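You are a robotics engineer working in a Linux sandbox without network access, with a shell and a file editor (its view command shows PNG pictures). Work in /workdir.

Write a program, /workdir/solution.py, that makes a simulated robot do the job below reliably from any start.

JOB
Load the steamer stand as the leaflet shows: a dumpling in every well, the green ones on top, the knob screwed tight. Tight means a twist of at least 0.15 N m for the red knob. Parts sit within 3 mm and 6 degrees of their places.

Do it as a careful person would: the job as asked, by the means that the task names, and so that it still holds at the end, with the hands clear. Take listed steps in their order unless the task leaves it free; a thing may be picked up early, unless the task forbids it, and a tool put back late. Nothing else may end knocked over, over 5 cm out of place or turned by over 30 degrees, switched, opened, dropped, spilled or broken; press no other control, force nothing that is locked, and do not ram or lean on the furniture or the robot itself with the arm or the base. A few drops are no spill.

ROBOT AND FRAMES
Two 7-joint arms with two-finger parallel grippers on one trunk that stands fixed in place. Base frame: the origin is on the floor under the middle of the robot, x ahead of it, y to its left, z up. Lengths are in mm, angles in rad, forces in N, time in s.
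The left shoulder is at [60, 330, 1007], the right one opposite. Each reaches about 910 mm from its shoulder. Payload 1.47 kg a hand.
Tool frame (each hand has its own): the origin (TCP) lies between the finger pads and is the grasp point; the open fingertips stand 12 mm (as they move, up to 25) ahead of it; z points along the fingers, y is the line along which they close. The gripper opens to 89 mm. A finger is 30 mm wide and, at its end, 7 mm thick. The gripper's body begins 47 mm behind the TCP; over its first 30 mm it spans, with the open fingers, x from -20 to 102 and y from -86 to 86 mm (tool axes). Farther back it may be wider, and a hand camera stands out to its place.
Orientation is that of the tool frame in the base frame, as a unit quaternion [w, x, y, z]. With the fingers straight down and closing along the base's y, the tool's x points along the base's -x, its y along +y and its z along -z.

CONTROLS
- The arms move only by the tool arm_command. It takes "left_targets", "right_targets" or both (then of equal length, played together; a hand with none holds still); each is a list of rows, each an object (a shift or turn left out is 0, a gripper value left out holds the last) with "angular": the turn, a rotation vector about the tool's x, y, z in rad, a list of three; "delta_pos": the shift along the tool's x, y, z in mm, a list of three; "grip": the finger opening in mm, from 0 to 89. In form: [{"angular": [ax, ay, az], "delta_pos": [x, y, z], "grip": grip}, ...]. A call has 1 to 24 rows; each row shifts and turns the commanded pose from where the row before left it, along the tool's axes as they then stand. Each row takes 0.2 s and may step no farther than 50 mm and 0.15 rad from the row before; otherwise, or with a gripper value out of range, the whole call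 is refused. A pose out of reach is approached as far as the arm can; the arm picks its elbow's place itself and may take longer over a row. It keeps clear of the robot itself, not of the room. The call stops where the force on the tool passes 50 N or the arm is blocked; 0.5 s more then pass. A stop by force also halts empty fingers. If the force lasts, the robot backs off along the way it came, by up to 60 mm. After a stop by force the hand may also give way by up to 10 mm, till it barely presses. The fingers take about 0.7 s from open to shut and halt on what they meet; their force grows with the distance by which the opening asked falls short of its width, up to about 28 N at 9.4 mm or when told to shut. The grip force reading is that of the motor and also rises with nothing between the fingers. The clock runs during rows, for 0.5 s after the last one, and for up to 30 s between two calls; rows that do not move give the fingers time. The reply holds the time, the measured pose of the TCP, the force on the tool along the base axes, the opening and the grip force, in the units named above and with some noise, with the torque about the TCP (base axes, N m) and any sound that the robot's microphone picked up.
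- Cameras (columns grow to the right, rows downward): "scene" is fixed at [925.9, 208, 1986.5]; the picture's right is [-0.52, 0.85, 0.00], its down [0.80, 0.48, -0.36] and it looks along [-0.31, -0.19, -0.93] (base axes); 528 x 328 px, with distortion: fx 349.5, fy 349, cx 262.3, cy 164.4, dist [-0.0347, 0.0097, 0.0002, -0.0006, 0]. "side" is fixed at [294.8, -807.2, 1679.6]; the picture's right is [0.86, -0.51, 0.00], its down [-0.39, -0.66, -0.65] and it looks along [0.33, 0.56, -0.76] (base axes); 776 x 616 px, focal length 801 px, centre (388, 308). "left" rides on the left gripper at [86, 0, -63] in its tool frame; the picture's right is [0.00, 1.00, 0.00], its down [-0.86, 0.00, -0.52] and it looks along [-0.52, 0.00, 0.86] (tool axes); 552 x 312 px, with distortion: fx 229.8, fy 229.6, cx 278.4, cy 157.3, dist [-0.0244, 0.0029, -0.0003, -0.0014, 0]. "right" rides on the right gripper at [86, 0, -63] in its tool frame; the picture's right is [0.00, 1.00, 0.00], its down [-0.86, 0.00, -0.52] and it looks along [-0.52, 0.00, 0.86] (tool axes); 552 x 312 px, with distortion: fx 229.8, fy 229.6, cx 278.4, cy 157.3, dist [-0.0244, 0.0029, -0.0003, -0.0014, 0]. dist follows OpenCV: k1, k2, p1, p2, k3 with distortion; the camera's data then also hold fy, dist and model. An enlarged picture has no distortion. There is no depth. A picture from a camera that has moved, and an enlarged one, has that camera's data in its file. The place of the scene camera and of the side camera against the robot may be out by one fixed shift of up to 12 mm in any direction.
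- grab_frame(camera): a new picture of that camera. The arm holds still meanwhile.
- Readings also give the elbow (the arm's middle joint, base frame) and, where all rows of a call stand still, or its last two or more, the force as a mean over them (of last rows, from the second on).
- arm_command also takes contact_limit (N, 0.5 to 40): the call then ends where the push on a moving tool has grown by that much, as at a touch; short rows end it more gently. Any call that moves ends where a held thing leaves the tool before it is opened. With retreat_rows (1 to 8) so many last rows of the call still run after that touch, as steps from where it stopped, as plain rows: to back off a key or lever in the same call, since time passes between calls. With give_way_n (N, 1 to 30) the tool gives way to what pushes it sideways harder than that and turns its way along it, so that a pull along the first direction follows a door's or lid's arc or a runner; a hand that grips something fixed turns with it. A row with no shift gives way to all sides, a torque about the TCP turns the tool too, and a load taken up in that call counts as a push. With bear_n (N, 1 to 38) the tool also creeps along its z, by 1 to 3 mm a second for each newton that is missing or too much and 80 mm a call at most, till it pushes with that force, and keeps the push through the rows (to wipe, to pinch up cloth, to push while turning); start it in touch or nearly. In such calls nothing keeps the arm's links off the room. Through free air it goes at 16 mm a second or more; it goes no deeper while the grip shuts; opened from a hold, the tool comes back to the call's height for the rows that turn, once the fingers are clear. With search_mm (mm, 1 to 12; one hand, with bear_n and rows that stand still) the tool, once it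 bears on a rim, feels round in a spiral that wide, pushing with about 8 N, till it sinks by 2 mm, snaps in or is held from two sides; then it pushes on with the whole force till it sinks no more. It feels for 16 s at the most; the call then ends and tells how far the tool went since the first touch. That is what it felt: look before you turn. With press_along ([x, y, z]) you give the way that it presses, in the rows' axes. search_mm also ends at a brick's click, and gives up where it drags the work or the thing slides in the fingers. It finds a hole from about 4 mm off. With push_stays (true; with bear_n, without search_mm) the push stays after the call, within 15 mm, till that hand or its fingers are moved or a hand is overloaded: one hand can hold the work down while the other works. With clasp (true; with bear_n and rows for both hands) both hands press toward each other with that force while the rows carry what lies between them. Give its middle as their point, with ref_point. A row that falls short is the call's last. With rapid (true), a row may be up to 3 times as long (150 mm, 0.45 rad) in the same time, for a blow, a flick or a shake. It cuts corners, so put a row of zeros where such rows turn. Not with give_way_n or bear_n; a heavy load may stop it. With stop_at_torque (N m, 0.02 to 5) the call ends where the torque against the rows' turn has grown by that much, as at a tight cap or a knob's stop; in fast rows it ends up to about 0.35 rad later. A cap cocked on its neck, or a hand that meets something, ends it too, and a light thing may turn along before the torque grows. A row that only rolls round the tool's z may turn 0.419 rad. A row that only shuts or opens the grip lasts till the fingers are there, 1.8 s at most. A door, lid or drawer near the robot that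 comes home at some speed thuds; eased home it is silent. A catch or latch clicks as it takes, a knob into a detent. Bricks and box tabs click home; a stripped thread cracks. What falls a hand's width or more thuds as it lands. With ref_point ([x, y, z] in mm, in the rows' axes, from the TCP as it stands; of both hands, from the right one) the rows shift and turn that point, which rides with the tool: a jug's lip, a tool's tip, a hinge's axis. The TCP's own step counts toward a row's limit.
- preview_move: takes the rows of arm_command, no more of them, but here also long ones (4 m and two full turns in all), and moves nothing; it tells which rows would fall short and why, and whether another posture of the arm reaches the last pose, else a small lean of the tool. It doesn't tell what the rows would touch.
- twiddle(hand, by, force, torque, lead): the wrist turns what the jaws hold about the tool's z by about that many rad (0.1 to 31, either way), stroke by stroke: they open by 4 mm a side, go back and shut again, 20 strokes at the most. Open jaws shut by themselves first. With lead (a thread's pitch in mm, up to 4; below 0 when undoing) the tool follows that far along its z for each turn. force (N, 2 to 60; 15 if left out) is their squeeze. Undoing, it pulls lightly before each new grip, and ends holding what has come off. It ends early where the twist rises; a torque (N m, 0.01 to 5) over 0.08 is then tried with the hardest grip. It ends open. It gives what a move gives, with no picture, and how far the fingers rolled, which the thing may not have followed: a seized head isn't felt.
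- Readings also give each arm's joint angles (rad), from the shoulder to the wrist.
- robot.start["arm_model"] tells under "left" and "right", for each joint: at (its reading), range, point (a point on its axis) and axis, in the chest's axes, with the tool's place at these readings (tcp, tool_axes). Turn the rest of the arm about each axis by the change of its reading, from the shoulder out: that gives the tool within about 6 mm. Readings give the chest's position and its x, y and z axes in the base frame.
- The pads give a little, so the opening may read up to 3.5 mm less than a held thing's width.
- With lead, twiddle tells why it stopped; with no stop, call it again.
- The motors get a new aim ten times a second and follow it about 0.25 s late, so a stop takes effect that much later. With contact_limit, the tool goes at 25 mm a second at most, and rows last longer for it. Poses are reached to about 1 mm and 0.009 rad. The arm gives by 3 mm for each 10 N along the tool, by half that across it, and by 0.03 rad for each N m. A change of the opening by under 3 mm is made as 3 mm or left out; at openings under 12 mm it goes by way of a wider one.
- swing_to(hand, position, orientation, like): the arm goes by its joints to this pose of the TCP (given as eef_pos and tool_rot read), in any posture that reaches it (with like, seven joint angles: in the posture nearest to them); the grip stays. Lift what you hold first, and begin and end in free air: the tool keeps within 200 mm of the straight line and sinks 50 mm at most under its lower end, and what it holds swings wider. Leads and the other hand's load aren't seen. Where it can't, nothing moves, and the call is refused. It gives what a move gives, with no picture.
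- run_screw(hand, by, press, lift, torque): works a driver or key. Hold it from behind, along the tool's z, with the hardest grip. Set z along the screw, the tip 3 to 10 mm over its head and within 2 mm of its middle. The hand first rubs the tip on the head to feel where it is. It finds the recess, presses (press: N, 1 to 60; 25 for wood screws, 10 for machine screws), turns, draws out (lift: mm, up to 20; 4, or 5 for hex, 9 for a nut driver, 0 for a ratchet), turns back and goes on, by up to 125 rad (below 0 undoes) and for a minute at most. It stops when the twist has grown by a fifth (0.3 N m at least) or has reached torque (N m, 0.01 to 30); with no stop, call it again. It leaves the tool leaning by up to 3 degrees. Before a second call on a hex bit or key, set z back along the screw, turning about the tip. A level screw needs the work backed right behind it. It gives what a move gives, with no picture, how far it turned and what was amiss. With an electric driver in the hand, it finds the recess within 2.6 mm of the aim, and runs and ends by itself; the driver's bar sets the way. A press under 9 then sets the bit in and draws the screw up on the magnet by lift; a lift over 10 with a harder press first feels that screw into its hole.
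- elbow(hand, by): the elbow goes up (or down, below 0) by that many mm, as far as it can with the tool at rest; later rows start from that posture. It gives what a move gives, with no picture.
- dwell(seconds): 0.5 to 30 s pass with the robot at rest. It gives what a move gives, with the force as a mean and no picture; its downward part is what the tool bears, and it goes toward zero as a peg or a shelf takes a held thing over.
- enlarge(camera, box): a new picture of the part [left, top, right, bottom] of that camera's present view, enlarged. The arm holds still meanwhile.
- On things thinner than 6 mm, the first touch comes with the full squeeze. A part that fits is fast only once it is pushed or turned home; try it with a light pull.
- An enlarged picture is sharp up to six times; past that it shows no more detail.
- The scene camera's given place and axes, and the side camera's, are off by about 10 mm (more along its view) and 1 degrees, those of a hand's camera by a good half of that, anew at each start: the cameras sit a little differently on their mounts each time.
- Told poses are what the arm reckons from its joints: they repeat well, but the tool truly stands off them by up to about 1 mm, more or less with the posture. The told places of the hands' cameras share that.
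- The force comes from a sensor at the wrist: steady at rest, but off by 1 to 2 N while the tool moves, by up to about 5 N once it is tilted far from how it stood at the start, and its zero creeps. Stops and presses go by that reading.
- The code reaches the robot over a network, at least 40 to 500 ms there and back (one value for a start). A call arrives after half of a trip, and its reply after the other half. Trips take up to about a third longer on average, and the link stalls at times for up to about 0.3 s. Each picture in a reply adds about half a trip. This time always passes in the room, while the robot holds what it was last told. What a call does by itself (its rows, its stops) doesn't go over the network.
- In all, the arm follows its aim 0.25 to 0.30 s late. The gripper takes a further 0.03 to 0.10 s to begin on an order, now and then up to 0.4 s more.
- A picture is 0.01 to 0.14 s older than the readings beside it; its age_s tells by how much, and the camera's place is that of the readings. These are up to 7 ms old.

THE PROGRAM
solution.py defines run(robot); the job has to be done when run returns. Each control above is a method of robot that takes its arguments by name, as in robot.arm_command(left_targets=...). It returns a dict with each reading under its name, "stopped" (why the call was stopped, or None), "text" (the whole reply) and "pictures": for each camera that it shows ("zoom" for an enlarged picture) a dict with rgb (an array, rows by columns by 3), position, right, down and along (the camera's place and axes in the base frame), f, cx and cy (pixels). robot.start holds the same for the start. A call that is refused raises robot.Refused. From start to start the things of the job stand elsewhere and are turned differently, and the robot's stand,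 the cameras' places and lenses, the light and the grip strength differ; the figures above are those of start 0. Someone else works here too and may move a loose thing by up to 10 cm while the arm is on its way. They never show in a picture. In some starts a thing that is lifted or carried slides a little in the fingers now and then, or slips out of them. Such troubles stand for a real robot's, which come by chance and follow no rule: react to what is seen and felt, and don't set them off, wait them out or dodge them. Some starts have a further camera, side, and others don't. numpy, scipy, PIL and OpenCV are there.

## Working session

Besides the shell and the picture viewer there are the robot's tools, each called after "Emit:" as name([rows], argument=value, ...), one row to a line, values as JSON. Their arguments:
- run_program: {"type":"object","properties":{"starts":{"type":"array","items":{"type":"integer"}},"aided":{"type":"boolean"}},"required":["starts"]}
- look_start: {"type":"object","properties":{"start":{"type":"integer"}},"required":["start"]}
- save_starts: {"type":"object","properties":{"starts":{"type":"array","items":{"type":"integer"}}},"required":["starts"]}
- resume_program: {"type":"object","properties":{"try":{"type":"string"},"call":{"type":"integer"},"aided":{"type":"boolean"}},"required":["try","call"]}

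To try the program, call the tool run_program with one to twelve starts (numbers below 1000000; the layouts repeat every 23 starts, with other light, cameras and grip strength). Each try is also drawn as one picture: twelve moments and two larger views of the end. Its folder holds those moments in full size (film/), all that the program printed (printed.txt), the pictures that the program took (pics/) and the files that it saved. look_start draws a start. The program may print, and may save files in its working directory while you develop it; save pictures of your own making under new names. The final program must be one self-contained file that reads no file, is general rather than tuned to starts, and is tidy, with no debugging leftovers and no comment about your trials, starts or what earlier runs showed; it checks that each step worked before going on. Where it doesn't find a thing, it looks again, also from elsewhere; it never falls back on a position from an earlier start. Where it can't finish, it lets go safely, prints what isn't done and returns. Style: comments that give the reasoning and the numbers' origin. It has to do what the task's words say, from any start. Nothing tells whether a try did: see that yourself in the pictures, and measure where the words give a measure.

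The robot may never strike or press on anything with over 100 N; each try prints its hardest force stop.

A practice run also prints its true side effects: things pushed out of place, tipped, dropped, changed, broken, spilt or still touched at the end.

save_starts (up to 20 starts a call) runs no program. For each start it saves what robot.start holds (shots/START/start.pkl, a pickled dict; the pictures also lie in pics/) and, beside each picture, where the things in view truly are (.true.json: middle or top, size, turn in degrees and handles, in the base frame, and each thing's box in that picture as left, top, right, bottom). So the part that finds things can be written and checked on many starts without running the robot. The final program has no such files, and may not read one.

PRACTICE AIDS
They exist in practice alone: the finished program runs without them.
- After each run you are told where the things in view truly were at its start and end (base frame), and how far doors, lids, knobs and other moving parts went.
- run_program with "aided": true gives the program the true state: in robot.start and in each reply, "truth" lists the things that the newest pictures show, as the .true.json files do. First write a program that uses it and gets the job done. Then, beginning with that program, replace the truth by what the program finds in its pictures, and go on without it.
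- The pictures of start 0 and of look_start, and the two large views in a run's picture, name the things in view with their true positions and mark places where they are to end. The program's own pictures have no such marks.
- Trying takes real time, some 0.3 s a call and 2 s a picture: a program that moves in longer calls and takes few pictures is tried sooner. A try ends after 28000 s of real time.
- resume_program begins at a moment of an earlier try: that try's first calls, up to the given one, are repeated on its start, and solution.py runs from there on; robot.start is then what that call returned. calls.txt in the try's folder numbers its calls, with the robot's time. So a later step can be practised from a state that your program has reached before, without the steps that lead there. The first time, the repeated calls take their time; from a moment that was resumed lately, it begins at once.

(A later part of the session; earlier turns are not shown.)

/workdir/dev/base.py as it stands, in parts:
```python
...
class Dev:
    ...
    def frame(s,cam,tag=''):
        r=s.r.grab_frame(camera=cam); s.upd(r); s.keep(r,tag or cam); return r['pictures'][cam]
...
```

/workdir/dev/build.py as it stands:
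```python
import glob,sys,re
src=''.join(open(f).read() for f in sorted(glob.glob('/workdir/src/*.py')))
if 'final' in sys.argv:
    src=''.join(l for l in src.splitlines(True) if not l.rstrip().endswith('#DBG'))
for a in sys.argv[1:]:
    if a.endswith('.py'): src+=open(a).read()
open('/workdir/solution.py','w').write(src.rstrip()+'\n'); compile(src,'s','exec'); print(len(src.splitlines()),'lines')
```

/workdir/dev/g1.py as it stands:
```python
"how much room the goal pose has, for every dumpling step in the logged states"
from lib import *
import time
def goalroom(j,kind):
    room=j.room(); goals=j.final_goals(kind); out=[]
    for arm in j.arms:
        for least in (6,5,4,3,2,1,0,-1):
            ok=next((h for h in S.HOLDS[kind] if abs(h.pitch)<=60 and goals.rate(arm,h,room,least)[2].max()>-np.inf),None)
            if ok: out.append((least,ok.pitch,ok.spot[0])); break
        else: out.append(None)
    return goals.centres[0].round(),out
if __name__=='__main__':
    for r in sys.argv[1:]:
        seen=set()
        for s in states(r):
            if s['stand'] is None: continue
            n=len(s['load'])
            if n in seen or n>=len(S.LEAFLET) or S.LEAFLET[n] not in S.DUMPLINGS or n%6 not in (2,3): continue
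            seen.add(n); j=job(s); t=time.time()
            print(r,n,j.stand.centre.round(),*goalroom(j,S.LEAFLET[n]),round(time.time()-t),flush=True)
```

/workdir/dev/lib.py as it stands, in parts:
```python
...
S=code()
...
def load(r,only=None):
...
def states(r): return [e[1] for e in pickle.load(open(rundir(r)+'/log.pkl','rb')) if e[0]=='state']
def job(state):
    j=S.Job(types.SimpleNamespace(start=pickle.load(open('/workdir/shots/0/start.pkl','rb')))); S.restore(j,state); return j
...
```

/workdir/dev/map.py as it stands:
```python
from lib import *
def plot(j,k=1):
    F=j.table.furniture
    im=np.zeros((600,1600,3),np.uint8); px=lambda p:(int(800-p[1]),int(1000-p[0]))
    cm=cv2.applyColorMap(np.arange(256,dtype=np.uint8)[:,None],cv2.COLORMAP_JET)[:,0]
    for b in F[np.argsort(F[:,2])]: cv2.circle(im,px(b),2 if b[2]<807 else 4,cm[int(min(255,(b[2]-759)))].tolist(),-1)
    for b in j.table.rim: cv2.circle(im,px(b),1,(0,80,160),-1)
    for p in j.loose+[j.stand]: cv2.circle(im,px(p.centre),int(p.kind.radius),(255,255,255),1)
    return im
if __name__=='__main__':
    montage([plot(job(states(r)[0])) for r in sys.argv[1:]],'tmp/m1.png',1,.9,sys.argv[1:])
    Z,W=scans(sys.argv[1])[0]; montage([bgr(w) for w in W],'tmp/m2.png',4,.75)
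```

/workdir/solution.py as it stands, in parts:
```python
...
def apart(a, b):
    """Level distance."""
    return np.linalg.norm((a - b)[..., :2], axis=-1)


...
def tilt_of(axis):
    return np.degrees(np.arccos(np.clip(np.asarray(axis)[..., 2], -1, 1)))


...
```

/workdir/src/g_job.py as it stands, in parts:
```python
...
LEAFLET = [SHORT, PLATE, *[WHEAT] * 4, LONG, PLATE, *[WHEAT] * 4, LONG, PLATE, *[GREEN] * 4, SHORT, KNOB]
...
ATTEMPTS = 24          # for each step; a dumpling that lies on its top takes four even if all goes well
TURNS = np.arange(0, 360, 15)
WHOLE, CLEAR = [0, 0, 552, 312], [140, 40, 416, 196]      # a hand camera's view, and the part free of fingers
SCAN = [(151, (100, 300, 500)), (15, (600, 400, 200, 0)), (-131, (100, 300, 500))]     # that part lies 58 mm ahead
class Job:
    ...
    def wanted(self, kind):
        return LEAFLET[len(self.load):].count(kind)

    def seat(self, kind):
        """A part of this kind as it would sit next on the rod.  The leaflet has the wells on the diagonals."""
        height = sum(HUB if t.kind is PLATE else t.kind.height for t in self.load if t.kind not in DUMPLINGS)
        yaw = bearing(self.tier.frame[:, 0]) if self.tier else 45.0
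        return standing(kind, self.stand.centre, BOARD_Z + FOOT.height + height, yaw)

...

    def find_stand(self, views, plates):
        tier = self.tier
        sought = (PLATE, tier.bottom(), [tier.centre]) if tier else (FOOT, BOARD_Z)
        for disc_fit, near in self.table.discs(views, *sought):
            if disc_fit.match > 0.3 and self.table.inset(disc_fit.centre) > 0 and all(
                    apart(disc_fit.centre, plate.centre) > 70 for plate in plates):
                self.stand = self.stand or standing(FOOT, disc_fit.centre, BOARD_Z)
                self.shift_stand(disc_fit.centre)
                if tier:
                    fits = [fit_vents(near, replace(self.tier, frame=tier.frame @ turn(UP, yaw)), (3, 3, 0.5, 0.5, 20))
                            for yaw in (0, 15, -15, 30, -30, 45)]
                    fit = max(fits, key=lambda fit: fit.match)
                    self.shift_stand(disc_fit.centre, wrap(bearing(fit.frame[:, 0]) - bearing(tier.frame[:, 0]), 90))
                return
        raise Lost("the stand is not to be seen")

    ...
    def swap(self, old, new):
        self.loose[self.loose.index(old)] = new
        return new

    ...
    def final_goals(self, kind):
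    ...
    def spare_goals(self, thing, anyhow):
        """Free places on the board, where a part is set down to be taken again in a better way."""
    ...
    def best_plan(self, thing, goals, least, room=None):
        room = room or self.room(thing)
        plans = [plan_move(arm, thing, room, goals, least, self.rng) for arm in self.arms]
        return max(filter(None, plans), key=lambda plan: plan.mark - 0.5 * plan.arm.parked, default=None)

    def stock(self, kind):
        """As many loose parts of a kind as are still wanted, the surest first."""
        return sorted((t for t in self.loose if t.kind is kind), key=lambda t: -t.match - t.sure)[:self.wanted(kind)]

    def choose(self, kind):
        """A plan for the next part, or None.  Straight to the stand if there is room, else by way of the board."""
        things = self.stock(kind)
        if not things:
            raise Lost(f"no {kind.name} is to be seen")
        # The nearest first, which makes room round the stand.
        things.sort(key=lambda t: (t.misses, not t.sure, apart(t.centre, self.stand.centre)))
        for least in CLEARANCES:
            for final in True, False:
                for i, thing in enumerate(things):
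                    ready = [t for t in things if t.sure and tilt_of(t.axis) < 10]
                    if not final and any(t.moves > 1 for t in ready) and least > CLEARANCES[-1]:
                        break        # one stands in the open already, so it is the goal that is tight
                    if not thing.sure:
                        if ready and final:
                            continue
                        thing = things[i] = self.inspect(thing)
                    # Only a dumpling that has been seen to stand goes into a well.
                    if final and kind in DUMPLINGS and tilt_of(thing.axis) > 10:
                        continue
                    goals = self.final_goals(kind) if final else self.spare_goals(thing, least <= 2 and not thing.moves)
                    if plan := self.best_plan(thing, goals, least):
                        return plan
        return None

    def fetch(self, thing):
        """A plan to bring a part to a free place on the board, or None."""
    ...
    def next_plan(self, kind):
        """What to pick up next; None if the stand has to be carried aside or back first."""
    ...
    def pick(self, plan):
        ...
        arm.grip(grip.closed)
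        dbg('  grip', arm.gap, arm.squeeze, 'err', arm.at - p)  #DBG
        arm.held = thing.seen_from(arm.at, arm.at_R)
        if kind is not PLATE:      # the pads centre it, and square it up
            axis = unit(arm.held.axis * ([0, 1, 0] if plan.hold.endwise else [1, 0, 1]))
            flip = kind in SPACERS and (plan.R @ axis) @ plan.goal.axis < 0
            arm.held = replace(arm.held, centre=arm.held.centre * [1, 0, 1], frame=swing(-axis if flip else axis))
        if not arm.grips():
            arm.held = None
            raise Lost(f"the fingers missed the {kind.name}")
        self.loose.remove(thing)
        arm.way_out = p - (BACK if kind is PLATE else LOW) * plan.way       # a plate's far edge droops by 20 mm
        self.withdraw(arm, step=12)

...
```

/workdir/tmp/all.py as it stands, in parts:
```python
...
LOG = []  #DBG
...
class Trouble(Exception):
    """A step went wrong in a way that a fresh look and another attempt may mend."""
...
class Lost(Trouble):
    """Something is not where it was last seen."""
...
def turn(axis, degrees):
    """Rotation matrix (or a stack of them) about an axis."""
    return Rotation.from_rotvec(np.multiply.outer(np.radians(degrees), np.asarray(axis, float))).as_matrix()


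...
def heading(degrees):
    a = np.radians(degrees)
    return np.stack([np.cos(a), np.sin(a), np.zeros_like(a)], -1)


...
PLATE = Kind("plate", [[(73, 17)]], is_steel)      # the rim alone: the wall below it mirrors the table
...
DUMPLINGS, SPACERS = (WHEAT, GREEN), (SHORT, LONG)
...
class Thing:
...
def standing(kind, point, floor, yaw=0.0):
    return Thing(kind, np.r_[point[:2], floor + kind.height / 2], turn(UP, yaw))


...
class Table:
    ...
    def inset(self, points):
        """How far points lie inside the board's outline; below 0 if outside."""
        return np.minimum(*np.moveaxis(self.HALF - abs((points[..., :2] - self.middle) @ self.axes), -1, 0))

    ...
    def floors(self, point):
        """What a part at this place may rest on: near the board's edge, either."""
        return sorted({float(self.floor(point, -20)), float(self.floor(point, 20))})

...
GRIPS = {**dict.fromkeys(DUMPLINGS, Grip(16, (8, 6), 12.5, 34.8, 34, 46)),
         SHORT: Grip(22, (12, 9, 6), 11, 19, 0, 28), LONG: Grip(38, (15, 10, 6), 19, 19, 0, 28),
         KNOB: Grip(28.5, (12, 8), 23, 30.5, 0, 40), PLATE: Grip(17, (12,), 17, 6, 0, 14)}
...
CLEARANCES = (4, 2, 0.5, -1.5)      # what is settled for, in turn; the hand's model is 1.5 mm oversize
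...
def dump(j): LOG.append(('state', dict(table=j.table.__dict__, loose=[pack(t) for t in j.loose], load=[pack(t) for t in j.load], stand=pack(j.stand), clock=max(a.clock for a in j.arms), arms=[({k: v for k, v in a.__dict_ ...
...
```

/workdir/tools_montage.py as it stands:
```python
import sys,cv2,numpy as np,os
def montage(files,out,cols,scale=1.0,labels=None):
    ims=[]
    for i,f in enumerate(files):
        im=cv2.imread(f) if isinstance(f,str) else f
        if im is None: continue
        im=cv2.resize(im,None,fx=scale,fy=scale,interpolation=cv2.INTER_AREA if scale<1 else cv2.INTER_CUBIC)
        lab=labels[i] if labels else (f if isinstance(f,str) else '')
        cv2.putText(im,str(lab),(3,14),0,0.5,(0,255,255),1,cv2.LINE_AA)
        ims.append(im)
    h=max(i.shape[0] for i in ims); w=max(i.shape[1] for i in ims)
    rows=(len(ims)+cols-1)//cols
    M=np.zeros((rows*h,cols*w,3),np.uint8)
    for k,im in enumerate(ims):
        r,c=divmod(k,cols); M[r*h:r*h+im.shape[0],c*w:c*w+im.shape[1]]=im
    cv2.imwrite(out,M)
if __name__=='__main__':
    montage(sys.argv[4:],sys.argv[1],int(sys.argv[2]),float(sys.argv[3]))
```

```bash
cd /workdir && cp tmp/final_v2.py solution.py && grep -v settle runs/048_start203/dbg.txt | cut -c1-330 | (head -8; echo ...; tail -24); cat > dev/g2.py <<'E'
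from g1 import *
j=job(states('048_start203')[-1])
for t in j.loose+j.load: print(t.kind.name,t.centre.round(1),round(S.tilt_of(t.axis)),t.sure,t.moves,t.misses,round(float(t.match),2))
print(goalroom(j,S.WHEAT))
F=j.table.furniture; d=S.apart(F,j.stand.centre); 
for r in (100,130,160,200): print(r,(d<r).sum(), F[d<r][:,2].max() if (d<r).any() else None)
import map as M
cv2.imwrite('tmp/m2.png',M.plot(j))
E
python3 dev/g2.py
```

```text
calib left [ 1.36 -1.5   1.85] [-0.45 -0.14 -0.17] 143 144 [ 86.56  -0.67 -63.  ]
  tips (np.int64(10), np.int64(10), 143)
calib right [ 0.83 -9.63 -9.78] [0.37 0.38 0.4 ] 132 151 [ 86.08   0.04 -63.18]
  tips (np.int64(8), np.int64(10), 132)
survey [627.62  -9.98 775.  ] 26 [('wheat', [1.0, 1.0, 0.92, 0.91, 0.9, 0.9, 0.77, 0.63, 0.5, 0.44]), ('green', [0.92, 0.91, 0.9, 0.84]), ('short', [0.9, 0.88]), ('long ', [0.95, 0.9]), ('knob', [0.98]), ('plate', [66.0, 66.0, 82.0])]
1 short spacer right [ 680. -301.  780.] tilt 0 pitch 34 [ 0.  0. 25.] ('final', np.float64(794.0), 0) mark -2.1 clock 160.8
  hover [ 0.28 -0.68 -0.03] 0.99 
  grip 19.4 28.3 err [ 0.17 -0.48 -0.09]
...
plate [691.7 507.7 777.9] 0 True 0 0 66.0
green dumpling [ 681.3 -412.   783.6] 158 False 0 0 0.92
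green dumpling [ 534.2 -338.6  788.4] 34 False 0 0 0.91
long spacer [523.2 -71.9 788. ] 0 True 0 0 0.9
green dumpling [ 515.6 -489.6  772.5] 108 False 0 0 0.9
short spacer [ 718.7 -359.4  780. ] 0 True 0 0 0.9
wheat dumpling [ 654.4 -481.7  783.5] 0 False 0 0 0.9
green dumpling [ 603.5 -268.   789.4] 38 False 0 0 0.84
wheat dumpling [ 598.6 -331.1  783.5] 0 True 0 0 0.63
wheat dumpling [ 573.  -303.4  788.7] 76 False 0 0 0.5
wheat dumpling [ 636.1 -321.7  789. ] 42 False 0 0 0.44
knob [570.  125.  785.6] 94 False 1 0 1.0
wheat dumpling [525.   65.  783.5] 0 False 2 0 1.0
short spacer [626.8 -10.5 792. ] 0 False 0 0 0.0
plate [626.1 -10.8 811.5] 0 False 0 0 0.0
wheat dumpling [657.9  19.8 821.8] 0 False 0 0 0.74
wheat dumpling [656.  -39.9 821.8] 0 False 0 0 0.8
wheat dumpling [595.7  20.6 821.7] 0 False 0 0 0.78
wheat dumpling [596.1 -40.6 821.5] 0 False 0 0 0.92
long spacer [626.8 -10.5 830. ] 0 False 0 0 0.0
plate [625.8 -10.3 857.5] 0 False 0 0 0.0
wheat dumpling [657.5  21.2 867.5] 0 False 0 0 0.85
(array([656., -41., 868.]), [(6, 0, 0), (6, 0, 0)])
100 0 None
130 0 None
160 0 None
200 292 874.0
```

```bash
cd /workdir && grep -v settle runs/048_start203/dbg.txt | cut -c1-230 | tail -24
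```

```text
  vents 45.0 10
  held [ 4.9   0.11 18.35] moved [ 0.19  0.11 -0.26] turn [-1.09  2.04 -0.  ] 0.73 35.3 
  well [656.98  20.78 853.03] [0.74 0.7 ] 10
  lowered [0.54 0.18 0.95] [-0.1  1.2  0.9]
  placed [0.55 0.38 0.  ] 0.85 
     lead 0.0 0 0 0.9
     lead 0.15 0 0 0.83
  inspect wheat dumpling [ 598.61 -331.11  783.5 ] tilt 0 0 match 0.83 0.99 
     lead 0.0 25 1 0.73
     lead 0.23 22 6 0.74
  inspect wheat dumpling [ 744.42 -413.21  777.67] tilt 22 6 match 0.74 0.88 
10 wheat dumpling right [ 744. -413.  778.] tilt 22 pitch -36 [-5.   0.  24.4] ('aside', array([525.,  65., 784.]), 0) mark -3.7 clock 693.4
  hover [0.02 0.24 0.  ] 0.81 
  grip 34.9 2.2 err [-0.19  0.44  0.2 ]
  held [-0.54  0.09 18.42] moved [ 0.66  0.09 -0.87] turn [-1.1   0.34 -0.8 ] 0.79 34.9 
  lowered [-0.15 -0.08  1.28] [-0.2  0.8  1.6]
     lead 0.0 0 0 0.88
     lead 0.31 0 0 0.91
  inspect wheat dumpling [523.81  65.52 783.5 ] tilt 0 0 match 0.91 0.97 
10 wheat dumpling left [524.  66. 784.] tilt 0 pitch 0 [ 0.   0.  24.4] ('aside', array([525.,  65., 784.]), 0) mark -1.4 clock 763.4
  hover [-0.72  0.05  0.01] 0.79 
  grip 34.9 1.9 err [-0.4   0.13  0.19]
  held [ 0.63 -0.01 17.45] moved [ 0.14 -0.01 -0.64] turn [ 0.6  -0.16 -0.  ] 0.64 34.9 
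  lowered [0.45 0.2  0.45] [ 0.5 -0.6 -0.4]
```

View /workdir/tmp/m2.png

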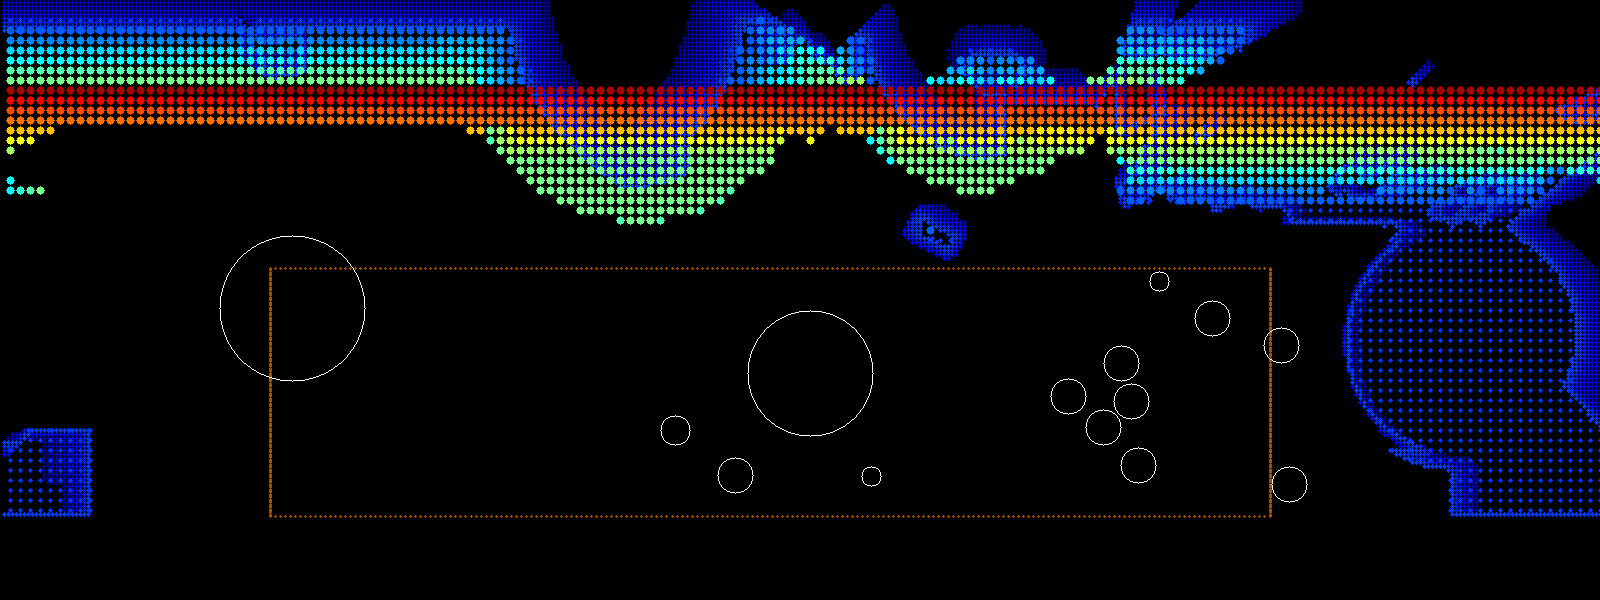

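```bash
cd /workdir && cat > dev/g3.py <<'E'
"matches of the surplus finds, and of the weakest wanted one, over all logged surveys"
from lib import *
import collections
sur=collections.defaultdict(list); weak=collections.defaultdict(list)
for d in sorted(glob.glob('runs/03[5-9]*')+glob.glob('runs/04*')):
    if not os.path.exists(d+'/log.pkl'): continue
    seen=set()
    for s in states(d):
        if s['stand'] is None or any(a[3] for a in s['arms']): continue
        for k in S.SMALL:
            w=S.LEAFLET[len(s['load']):].count(k); T=sorted([t for t in s['loose'] if t['kind']==k.name],key=lambda t:-t['match']-t['sure'])
            for i,t in enumerate(T):
                key=(k.name,round(float(t['match']),4))
                if key in seen: continue
                seen.add(key); (sur if i>=w else weak)[k.name].append((round(float(t['match']),2),os.path.basename(d)))
for k in S.SMALL:
    print(k.name,'surplus',len(sur[k.name]),sorted(sur[k.name])[::-1][:8]); print('    wanted',len(weak[k.name]),[m for m,_ in sorted(weak[k.name])[:25]])
E
python3 dev/g3.py; grep -n "def choose" -A26 src/g_job.py | grep DBG; grep -n "0\.7\b" src/g_job.py | cut -c1-170
```

```text
wheat dumpling surplus 88 [(0.65, '046_start185'), (0.65, '035_start100'), (0.64, '046_start185'), (0.64, '038_start136'), (0.63, '046_start9'), (0.63, '041_start150'), (0.62, '038_start135'), (0.62, '035_start100')]
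    wanted 421 [0.34, 0.62, 0.63, 0.64, 0.71, 0.71, 0.72, 0.72, 0.73, 0.75, 0.76, 0.76, 0.77, 0.77, 0.77, 0.77, 0.77, 0.77, 0.77, 0.78, 0.78, 0.78, 0.78, 0.78, 0.78]
green dumpling surplus 3 [(0.93, '036_start96'), (0.86, '036_start96'), (0.76, '036_start96')]
    wanted 245 [0.72, 0.73, 0.74, 0.74, 0.75, 0.75, 0.75, 0.75, 0.75, 0.76, 0.76, 0.76, 0.76, 0.77, 0.77, 0.77, 0.77, 0.77, 0.78, 0.78, 0.78, 0.78, 0.78, 0.78, 0.78]
short spacer surplus 6 [(0.65, '036_start96'), (0.56, '036_start96'), (0.33, '036_start10'), (0.24, '036_start19'), (0.11, '038_start120'), (0.09, '036_start21')]
    wanted 95 [0.65, 0.68, 0.69, 0.73, 0.75, 0.77, 0.77, 0.77, 0.78, 0.79, 0.8, 0.8, 0.8, 0.8, 0.8, 0.8, 0.81, 0.82, 0.84, 0.84, 0.84, 0.84, 0.85, 0.85, 0.85]
long spacer surplus 0 []
    wanted 95 [0.73, 0.8, 0.8, 0.83, 0.84, 0.84, 0.84, 0.84, 0.85, 0.85, 0.85, 0.85, 0.85, 0.86, 0.86, 0.86, 0.87, 0.87, 0.87, 0.88, 0.88, 0.88, 0.88, 0.89, 0.89]
knob surplus 0 []
    wanted 87 [0.28, 0.45, 0.45, 0.59, 0.8, 0.84, 0.84, 0.84, 0.88, 0.9, 0.91, 0.91, 0.91, 0.91, 0.92, 0.92, 0.93, 0.93, 0.93, 0.93, 0.94, 0.94, 0.95, 0.95, 0.95]
157:                yield replace(thing, sure=thing.sure or sure and thing.match > 0.7,
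540:        if not arm.creep(p + 0.7 * UP, step=2) and arm.at[2] > p[2] + 7:
675:        for play in 0.7, 6:       # mm; if it isn't found at once, the stand may have been pushed along
```

```bash
cd /workdir && cp -r src tmp/src_v2 && cat > dev/e30.py <<'E'
import sys; sys.path.insert(0,'dev'); from ed import *
sub('g_job.py','''TURNS = np.arange(0, 360, 15)
''','''PLAIN = 0.7            # a find that matches better is real: flour or print bears out two thirds of a shape at most
TURNS = np.arange(0, 360, 15)
''')
sub('g_job.py','sure and thing.match > 0.7,','sure and thing.match > PLAIN,')
sub('g_job.py','''    def find_stand(self, views, plates):
''','''    def weed(self):
        """Forget the faint finds of a kind whose parts are all accounted for, lest they hem a real part in."""
        plain = [t for t in self.loose if t.sure or t.match > PLAIN]
        lacking = [kind for kind in GRIPS if sum(t.kind is kind for t in plain) < self.wanted(kind)]
        self.loose = [t for t in self.loose if t in plain or t.kind in lacking]

    def find_stand(self, views, plates):
''')
sub('g_job.py','''        for least in CLEARANCES:
            for final in True, False:
                for i, thing in enumerate(things):
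                    ready = [t for t in things if t.sure and tilt_of(t.axis) < 10]
                    if not final and any(t.moves > 1 for t in ready) and least > CLEARANCES[-1]:
                        break        # one stands in the open already, so it is the goal that is tight
                    if not thing.sure:
                        if ready and final:
                            continue
                        thing = things[i] = self.inspect(thing)
                    # Only a dumpling that has been seen to stand goes into a well.
                    if final and kind in DUMPLINGS and tilt_of(thing.axis) > 10:
                        continue
                    goals = self.final_goals(kind) if final else self.spare_goals(thing, least <= 2 and not thing.moves)
                    if plan := self.best_plan(thing, goals, least):
                        return plan
        return None
''','''        ready = [t for t in things if t.sure and tilt_of(t.axis) < 10]
        for least, final in product(CLEARANCES, (True, False)):
            if not final and any(t.moves > 1 for t in ready) and least > CLEARANCES[-1]:
                continue         # one stands in the open already, so it is the goal that is tight
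            for thing in things:
                if not thing.sure and not (ready and final):
                    self.inspect(thing)
                    return self.choose(kind)       # afresh, since this one may now go straight to the stand
                # Only a dumpling that has been seen to stand goes into a well.
                if final and not (thing in ready if kind in DUMPLINGS else thing.sure):
                    continue
                goals = self.final_goals(kind) if final else self.spare_goals(thing, least <= 2 and not thing.moves)
                if plan := self.best_plan(thing, goals, least):
                    return plan
        return None
''')
sub('g_job.py','''        things = self.stock(kind)
        if not things:
''','''        self.weed()
        things = self.stock(kind)
        if not things:
''')
sub('g_job.py','''            arm.held = None
            raise Lost(f"the fingers missed the {kind.name}")
''','''            arm.held, thing.sure = None, kind is PLATE
            thing.match -= 0.1       # it may be no part at all
            raise Lost(f"the fingers missed the {kind.name}")
''')
E
python3 dev/e30.py && cat > dev/g4.py <<'E'
"dry run of the choosing logic from a logged state, with made-up handling"
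from lib import *
import time
from dataclasses import replace
def dry(j,name,verbose=True):
    S.dbg=lambda *a,**k:None
    log=[]
    def inspect(t):
        log.append('i')
        if t.match<0.6: j.loose.remove(t); raise S.Trouble('phantom')
        if t.moves==0 and t.kind not in S.DUMPLINGS or t.moves and S.tilt_of(t.axis)>45: return j.swap(t,replace(t,sure=True))
        u=S.standing(t.kind,t.centre,max(j.table.floors(t.centre))); return j.swap(t,replace(t,centre=u.centre,frame=u.frame,sure=True))
    j.inspect=inspect; n=0; t0=time.time()
    while len(j.load)<len(S.LEAFLET) and n<8:
        kind=S.LEAFLET[len(j.load)]; n+=1
        try: plan=j.next_plan(kind)
        except S.Trouble as e: log.append(f'<{e}>'); continue
        if plan is None: log.append('NONE'); break
        j.loose.remove(plan.thing); g=plan.goal
        if plan.final:
            j.load.append(replace(g,frame=np.eye(3)) if kind in S.DUMPLINGS else j.seat(kind)); n=0; log.append(str(len(j.load)))
        else:
            j.loose.append(S.Thing(g.kind,g.centre,g.frame@S.turn(S.UP,45),match=1.0,sure=g.kind is S.PLATE,moves=plan.thing.moves+1)); log.append('a')
    print(name,'OK' if len(j.load)==len(S.LEAFLET) else 'STUCK',round(time.time()-t0),' '.join(log),flush=True)
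if __name__=='__main__':
    for r in sys.argv[1:]:
        r,_,k=r.partition(':'); St=[s for s in states(r) if s['stand'] is not None and s['loose']]; dry(job(St[int(k or 0)]),r)
E
timeout 550 python3 dev/g4.py 048_start203:-1 048_start203
```

```text
048_start203 OK 6 10 i 11 i 12 13 14 i 15 i 16 i 17 i 18 19 i a i 20
048_start203 OK 23 1 2 i a 3 4 5 6 7 8 i 9 i 10 i 11 i 12 13 14 i 15 i 16 i 17 i 18 19 i a i 20
```

```bash
cd /workdir && cat > dev/g5.py <<'E'
from g4 import *
rng=np.random.default_rng(int(sys.argv[1]))
D={}
for d in sorted(glob.glob('runs/03[3-9]*')+glob.glob('runs/04*')):
    if os.path.exists(d+'/log.pkl'): D[int(d.split('start')[1])%23]=d
t0=time.time()
while time.time()-t0<float(sys.argv[2]):
    d=D[rng.choice(sorted(D))]; St=[s for s in states(d) if s['stand'] is not None and s['loose']]
    j=job(St[0]); small=[t for t in j.loose if t.kind is not S.PLATE and t.match>0.66]
    for t in rng.permutation(small)[:5]:       # push some parts close to others
        for _ in range(200):
            o=rng.choice([j.stand,*j.loose]); c=o.centre+S.heading(rng.uniform(0,360))*(o.kind.radius+t.kind.radius+rng.uniform(1,14))
            if j.table.inset(c)>t.kind.radius and all(S.apart(c,u.centre)>u.kind.radius+t.kind.radius+.5+12*(u is j.stand) for u in (j.stand,*j.loose) if u is not t):
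                u=S.standing(t.kind,c,S.BOARD_Z); t.centre,t.frame,t.sure=u.centre,u.frame,bool(rng.random()<.5); break
    w=rng.choice([t for t in small if t.kind is S.WHEAT])
    for a in rng.uniform(0,360,3):
        c=w.centre+38*S.heading(a)
        if all(S.apart(c,u.centre)>u.kind.radius+16 for u in (j.stand,*j.loose)): j.loose.append(replace(S.standing(S.WHEAT,c,S.BOARD_Z),match=rng.uniform(.4,.59)))
    S.LOG.clear(); S.dump(j); name=f"{os.path.basename(d)}_{rng.integers(1e4)}"; pickle.dump(S.LOG[-1][1],open(f'tmp/dry_{name}.pkl','wb'))
    dry(j,name)
    if len(j.load)==20: os.remove(f'tmp/dry_{name}.pkl')
E
export OMP_NUM_THREADS=1 OPENBLAS_NUM_THREADS=1; (python3 dev/g5.py 1 450 > tmp/g5a.txt 2>&1 & python3 dev/g5.py 2 450 > tmp/g5b.txt 2>&1; wait); cat tmp/g5a.txt tmp/g5b.txt | cut -c1-170
```

```text
041_start148_8612 OK 39 1 2 i 3 4 5 6 7 8 9 i 10 i 11 i 12 13 14 15 i 16 i 17 i 18 i 19 a i 20
046_start9_2568 OK 36 1 2 3 4 5 6 7 8 9 10 i 11 i 12 i 13 14 15 i 16 i 17 i 18 19 a i 20
038_start132_207 OK 28 1 2 3 4 i 5 i 6 7 8 i 9 i 10 i 11 i 12 13 14 15 16 i 17 i 18 i 19 a i 20
038_start115_9241 OK 47 1 2 3 4 i 5 i 6 7 8 i 9 10 i 11 i 12 13 14 15 16 i 17 i 18 19 20
038_start119_818 OK 38 1 2 3 4 5 6 7 8 9 10 i 11 i a i 12 13 14 15 16 i 17 i 18 19 i 20
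038_start118_1637 OK 30 1 2 3 4 5 6 7 8 i 9 i 10 i 11 i 12 13 14 i 15 i 16 i 17 i 18 i 19 i a i 20
Traceback (most recent call last):
  File "/workdir/dev/g5.py", line 15, in <module>
    w=rng.choice([t for t in small if t.kind is S.WHEAT])
  File "numpy/random/_generator.pyx", line 869, in numpy.random._generator.Generator.choice
ValueError: a cannot be empty unless no samples are taken
048_start203_6252 OK 20 1 2 3 4 5 i 6 7 8 i 9 i 10 i 11 i 12 13 14 15 16 i 17 i 18 19 i 20
038_start126_9804 OK 27 1 2 3 4 5 6 7 8 9 i 10 i 11 i 12 i 13 14 15 i 16 i 17 i 18 19 20
038_start135_7055 OK 63 1 2 3 4 5 6 7 8 9 10 11 i 12 i 13 14 15 16 i 17 i 18 i 19 i a i 20
038_start120_8946 OK 20 1 2 3 4 5 i 6 7 8 i 9 i 10 i 11 i 12 13 14 15 i 16 i 17 i 18 19 20
038_start120_1591 OK 17 1 2 3 4 5 6 7 8 9 10 i 11 i 12 13 14 i 15 i 16 i 17 i 18 19 i 20
035_start107_9194 OK 23 1 2 3 4 5 6 7 8 9 10 i 11 i 12 13 14 15 16 17 i 18 19 a i 20
041_start148_8206 OK 34 1 2 i 3 4 5 6 7 8 9 10 i 11 i 12 i 13 14 15 16 i 17 i 18 i 19 a i 20
038_start135_739 OK 58 1 2 3 4 5 6 7 8 9 i 10 i 11 i 12 13 14 15 16 17 i 18 i 19 i 20
038_start132_9631 OK 18 1 2 3 i 4 i 5 i 6 7 8 i 9 i 10 i 11 i 12 13 14 15 i 16 i 17 i 18 19 a i 20
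046_start9_6733 OK 21 1 2 3 4 5 6 7 8 9 10 i 11 i 12 13 14 15 16 i 17 i 18 i 19 i a i 20
038_start120_6753 OK 18 1 2 3 4 5 6 i 7 8 i 9 i 10 i 11 i 12 i 13 14 15 i 16 i 17 i 18 i 19 20
038_start135_4648 OK 36 1 2 3 4 5 6 7 8 9 10 i 11 i 12 i 13 14 15 i 16 i 17 i 18 i 19 20
038_start135_3799 OK 30 i 1 2 3 4 5 6 7 8 i 9 i 10 i 11 i 12 13 14 15 i 16 i 17 i 18 i 19 20
039_start137_349 STUCK 3 NONE
041_start140_2784 OK 35 i i 1 2 a a 3 4 5 6 7 8 9 10 11 i 12 i 13 14 15 16 17 i 18 i 19 i 20
041_start145_9851 OK 27 1 2 i a 3 4 5 6 7 8 9 10 i 11 i 12 13 14 15 i 16 i 17 i 18 19 i 20
```

```bash
cd /workdir && python3 - <<'E'
import sys; sys.path.insert(0,'dev')
from lib import *
for r in ('039_start137','042_start21'):
    s=[s for s in states(r) if s['stand'] is not None and s['loose']][0]; print(r,'first state: load',len(s['load']),'clock',s['clock'])
E
python3 dev/build.py
```

```text
039_start137 first state: load 11 clock 1342.9
042_start21 first state: load 19 clock 1719.0
2243 lines
```

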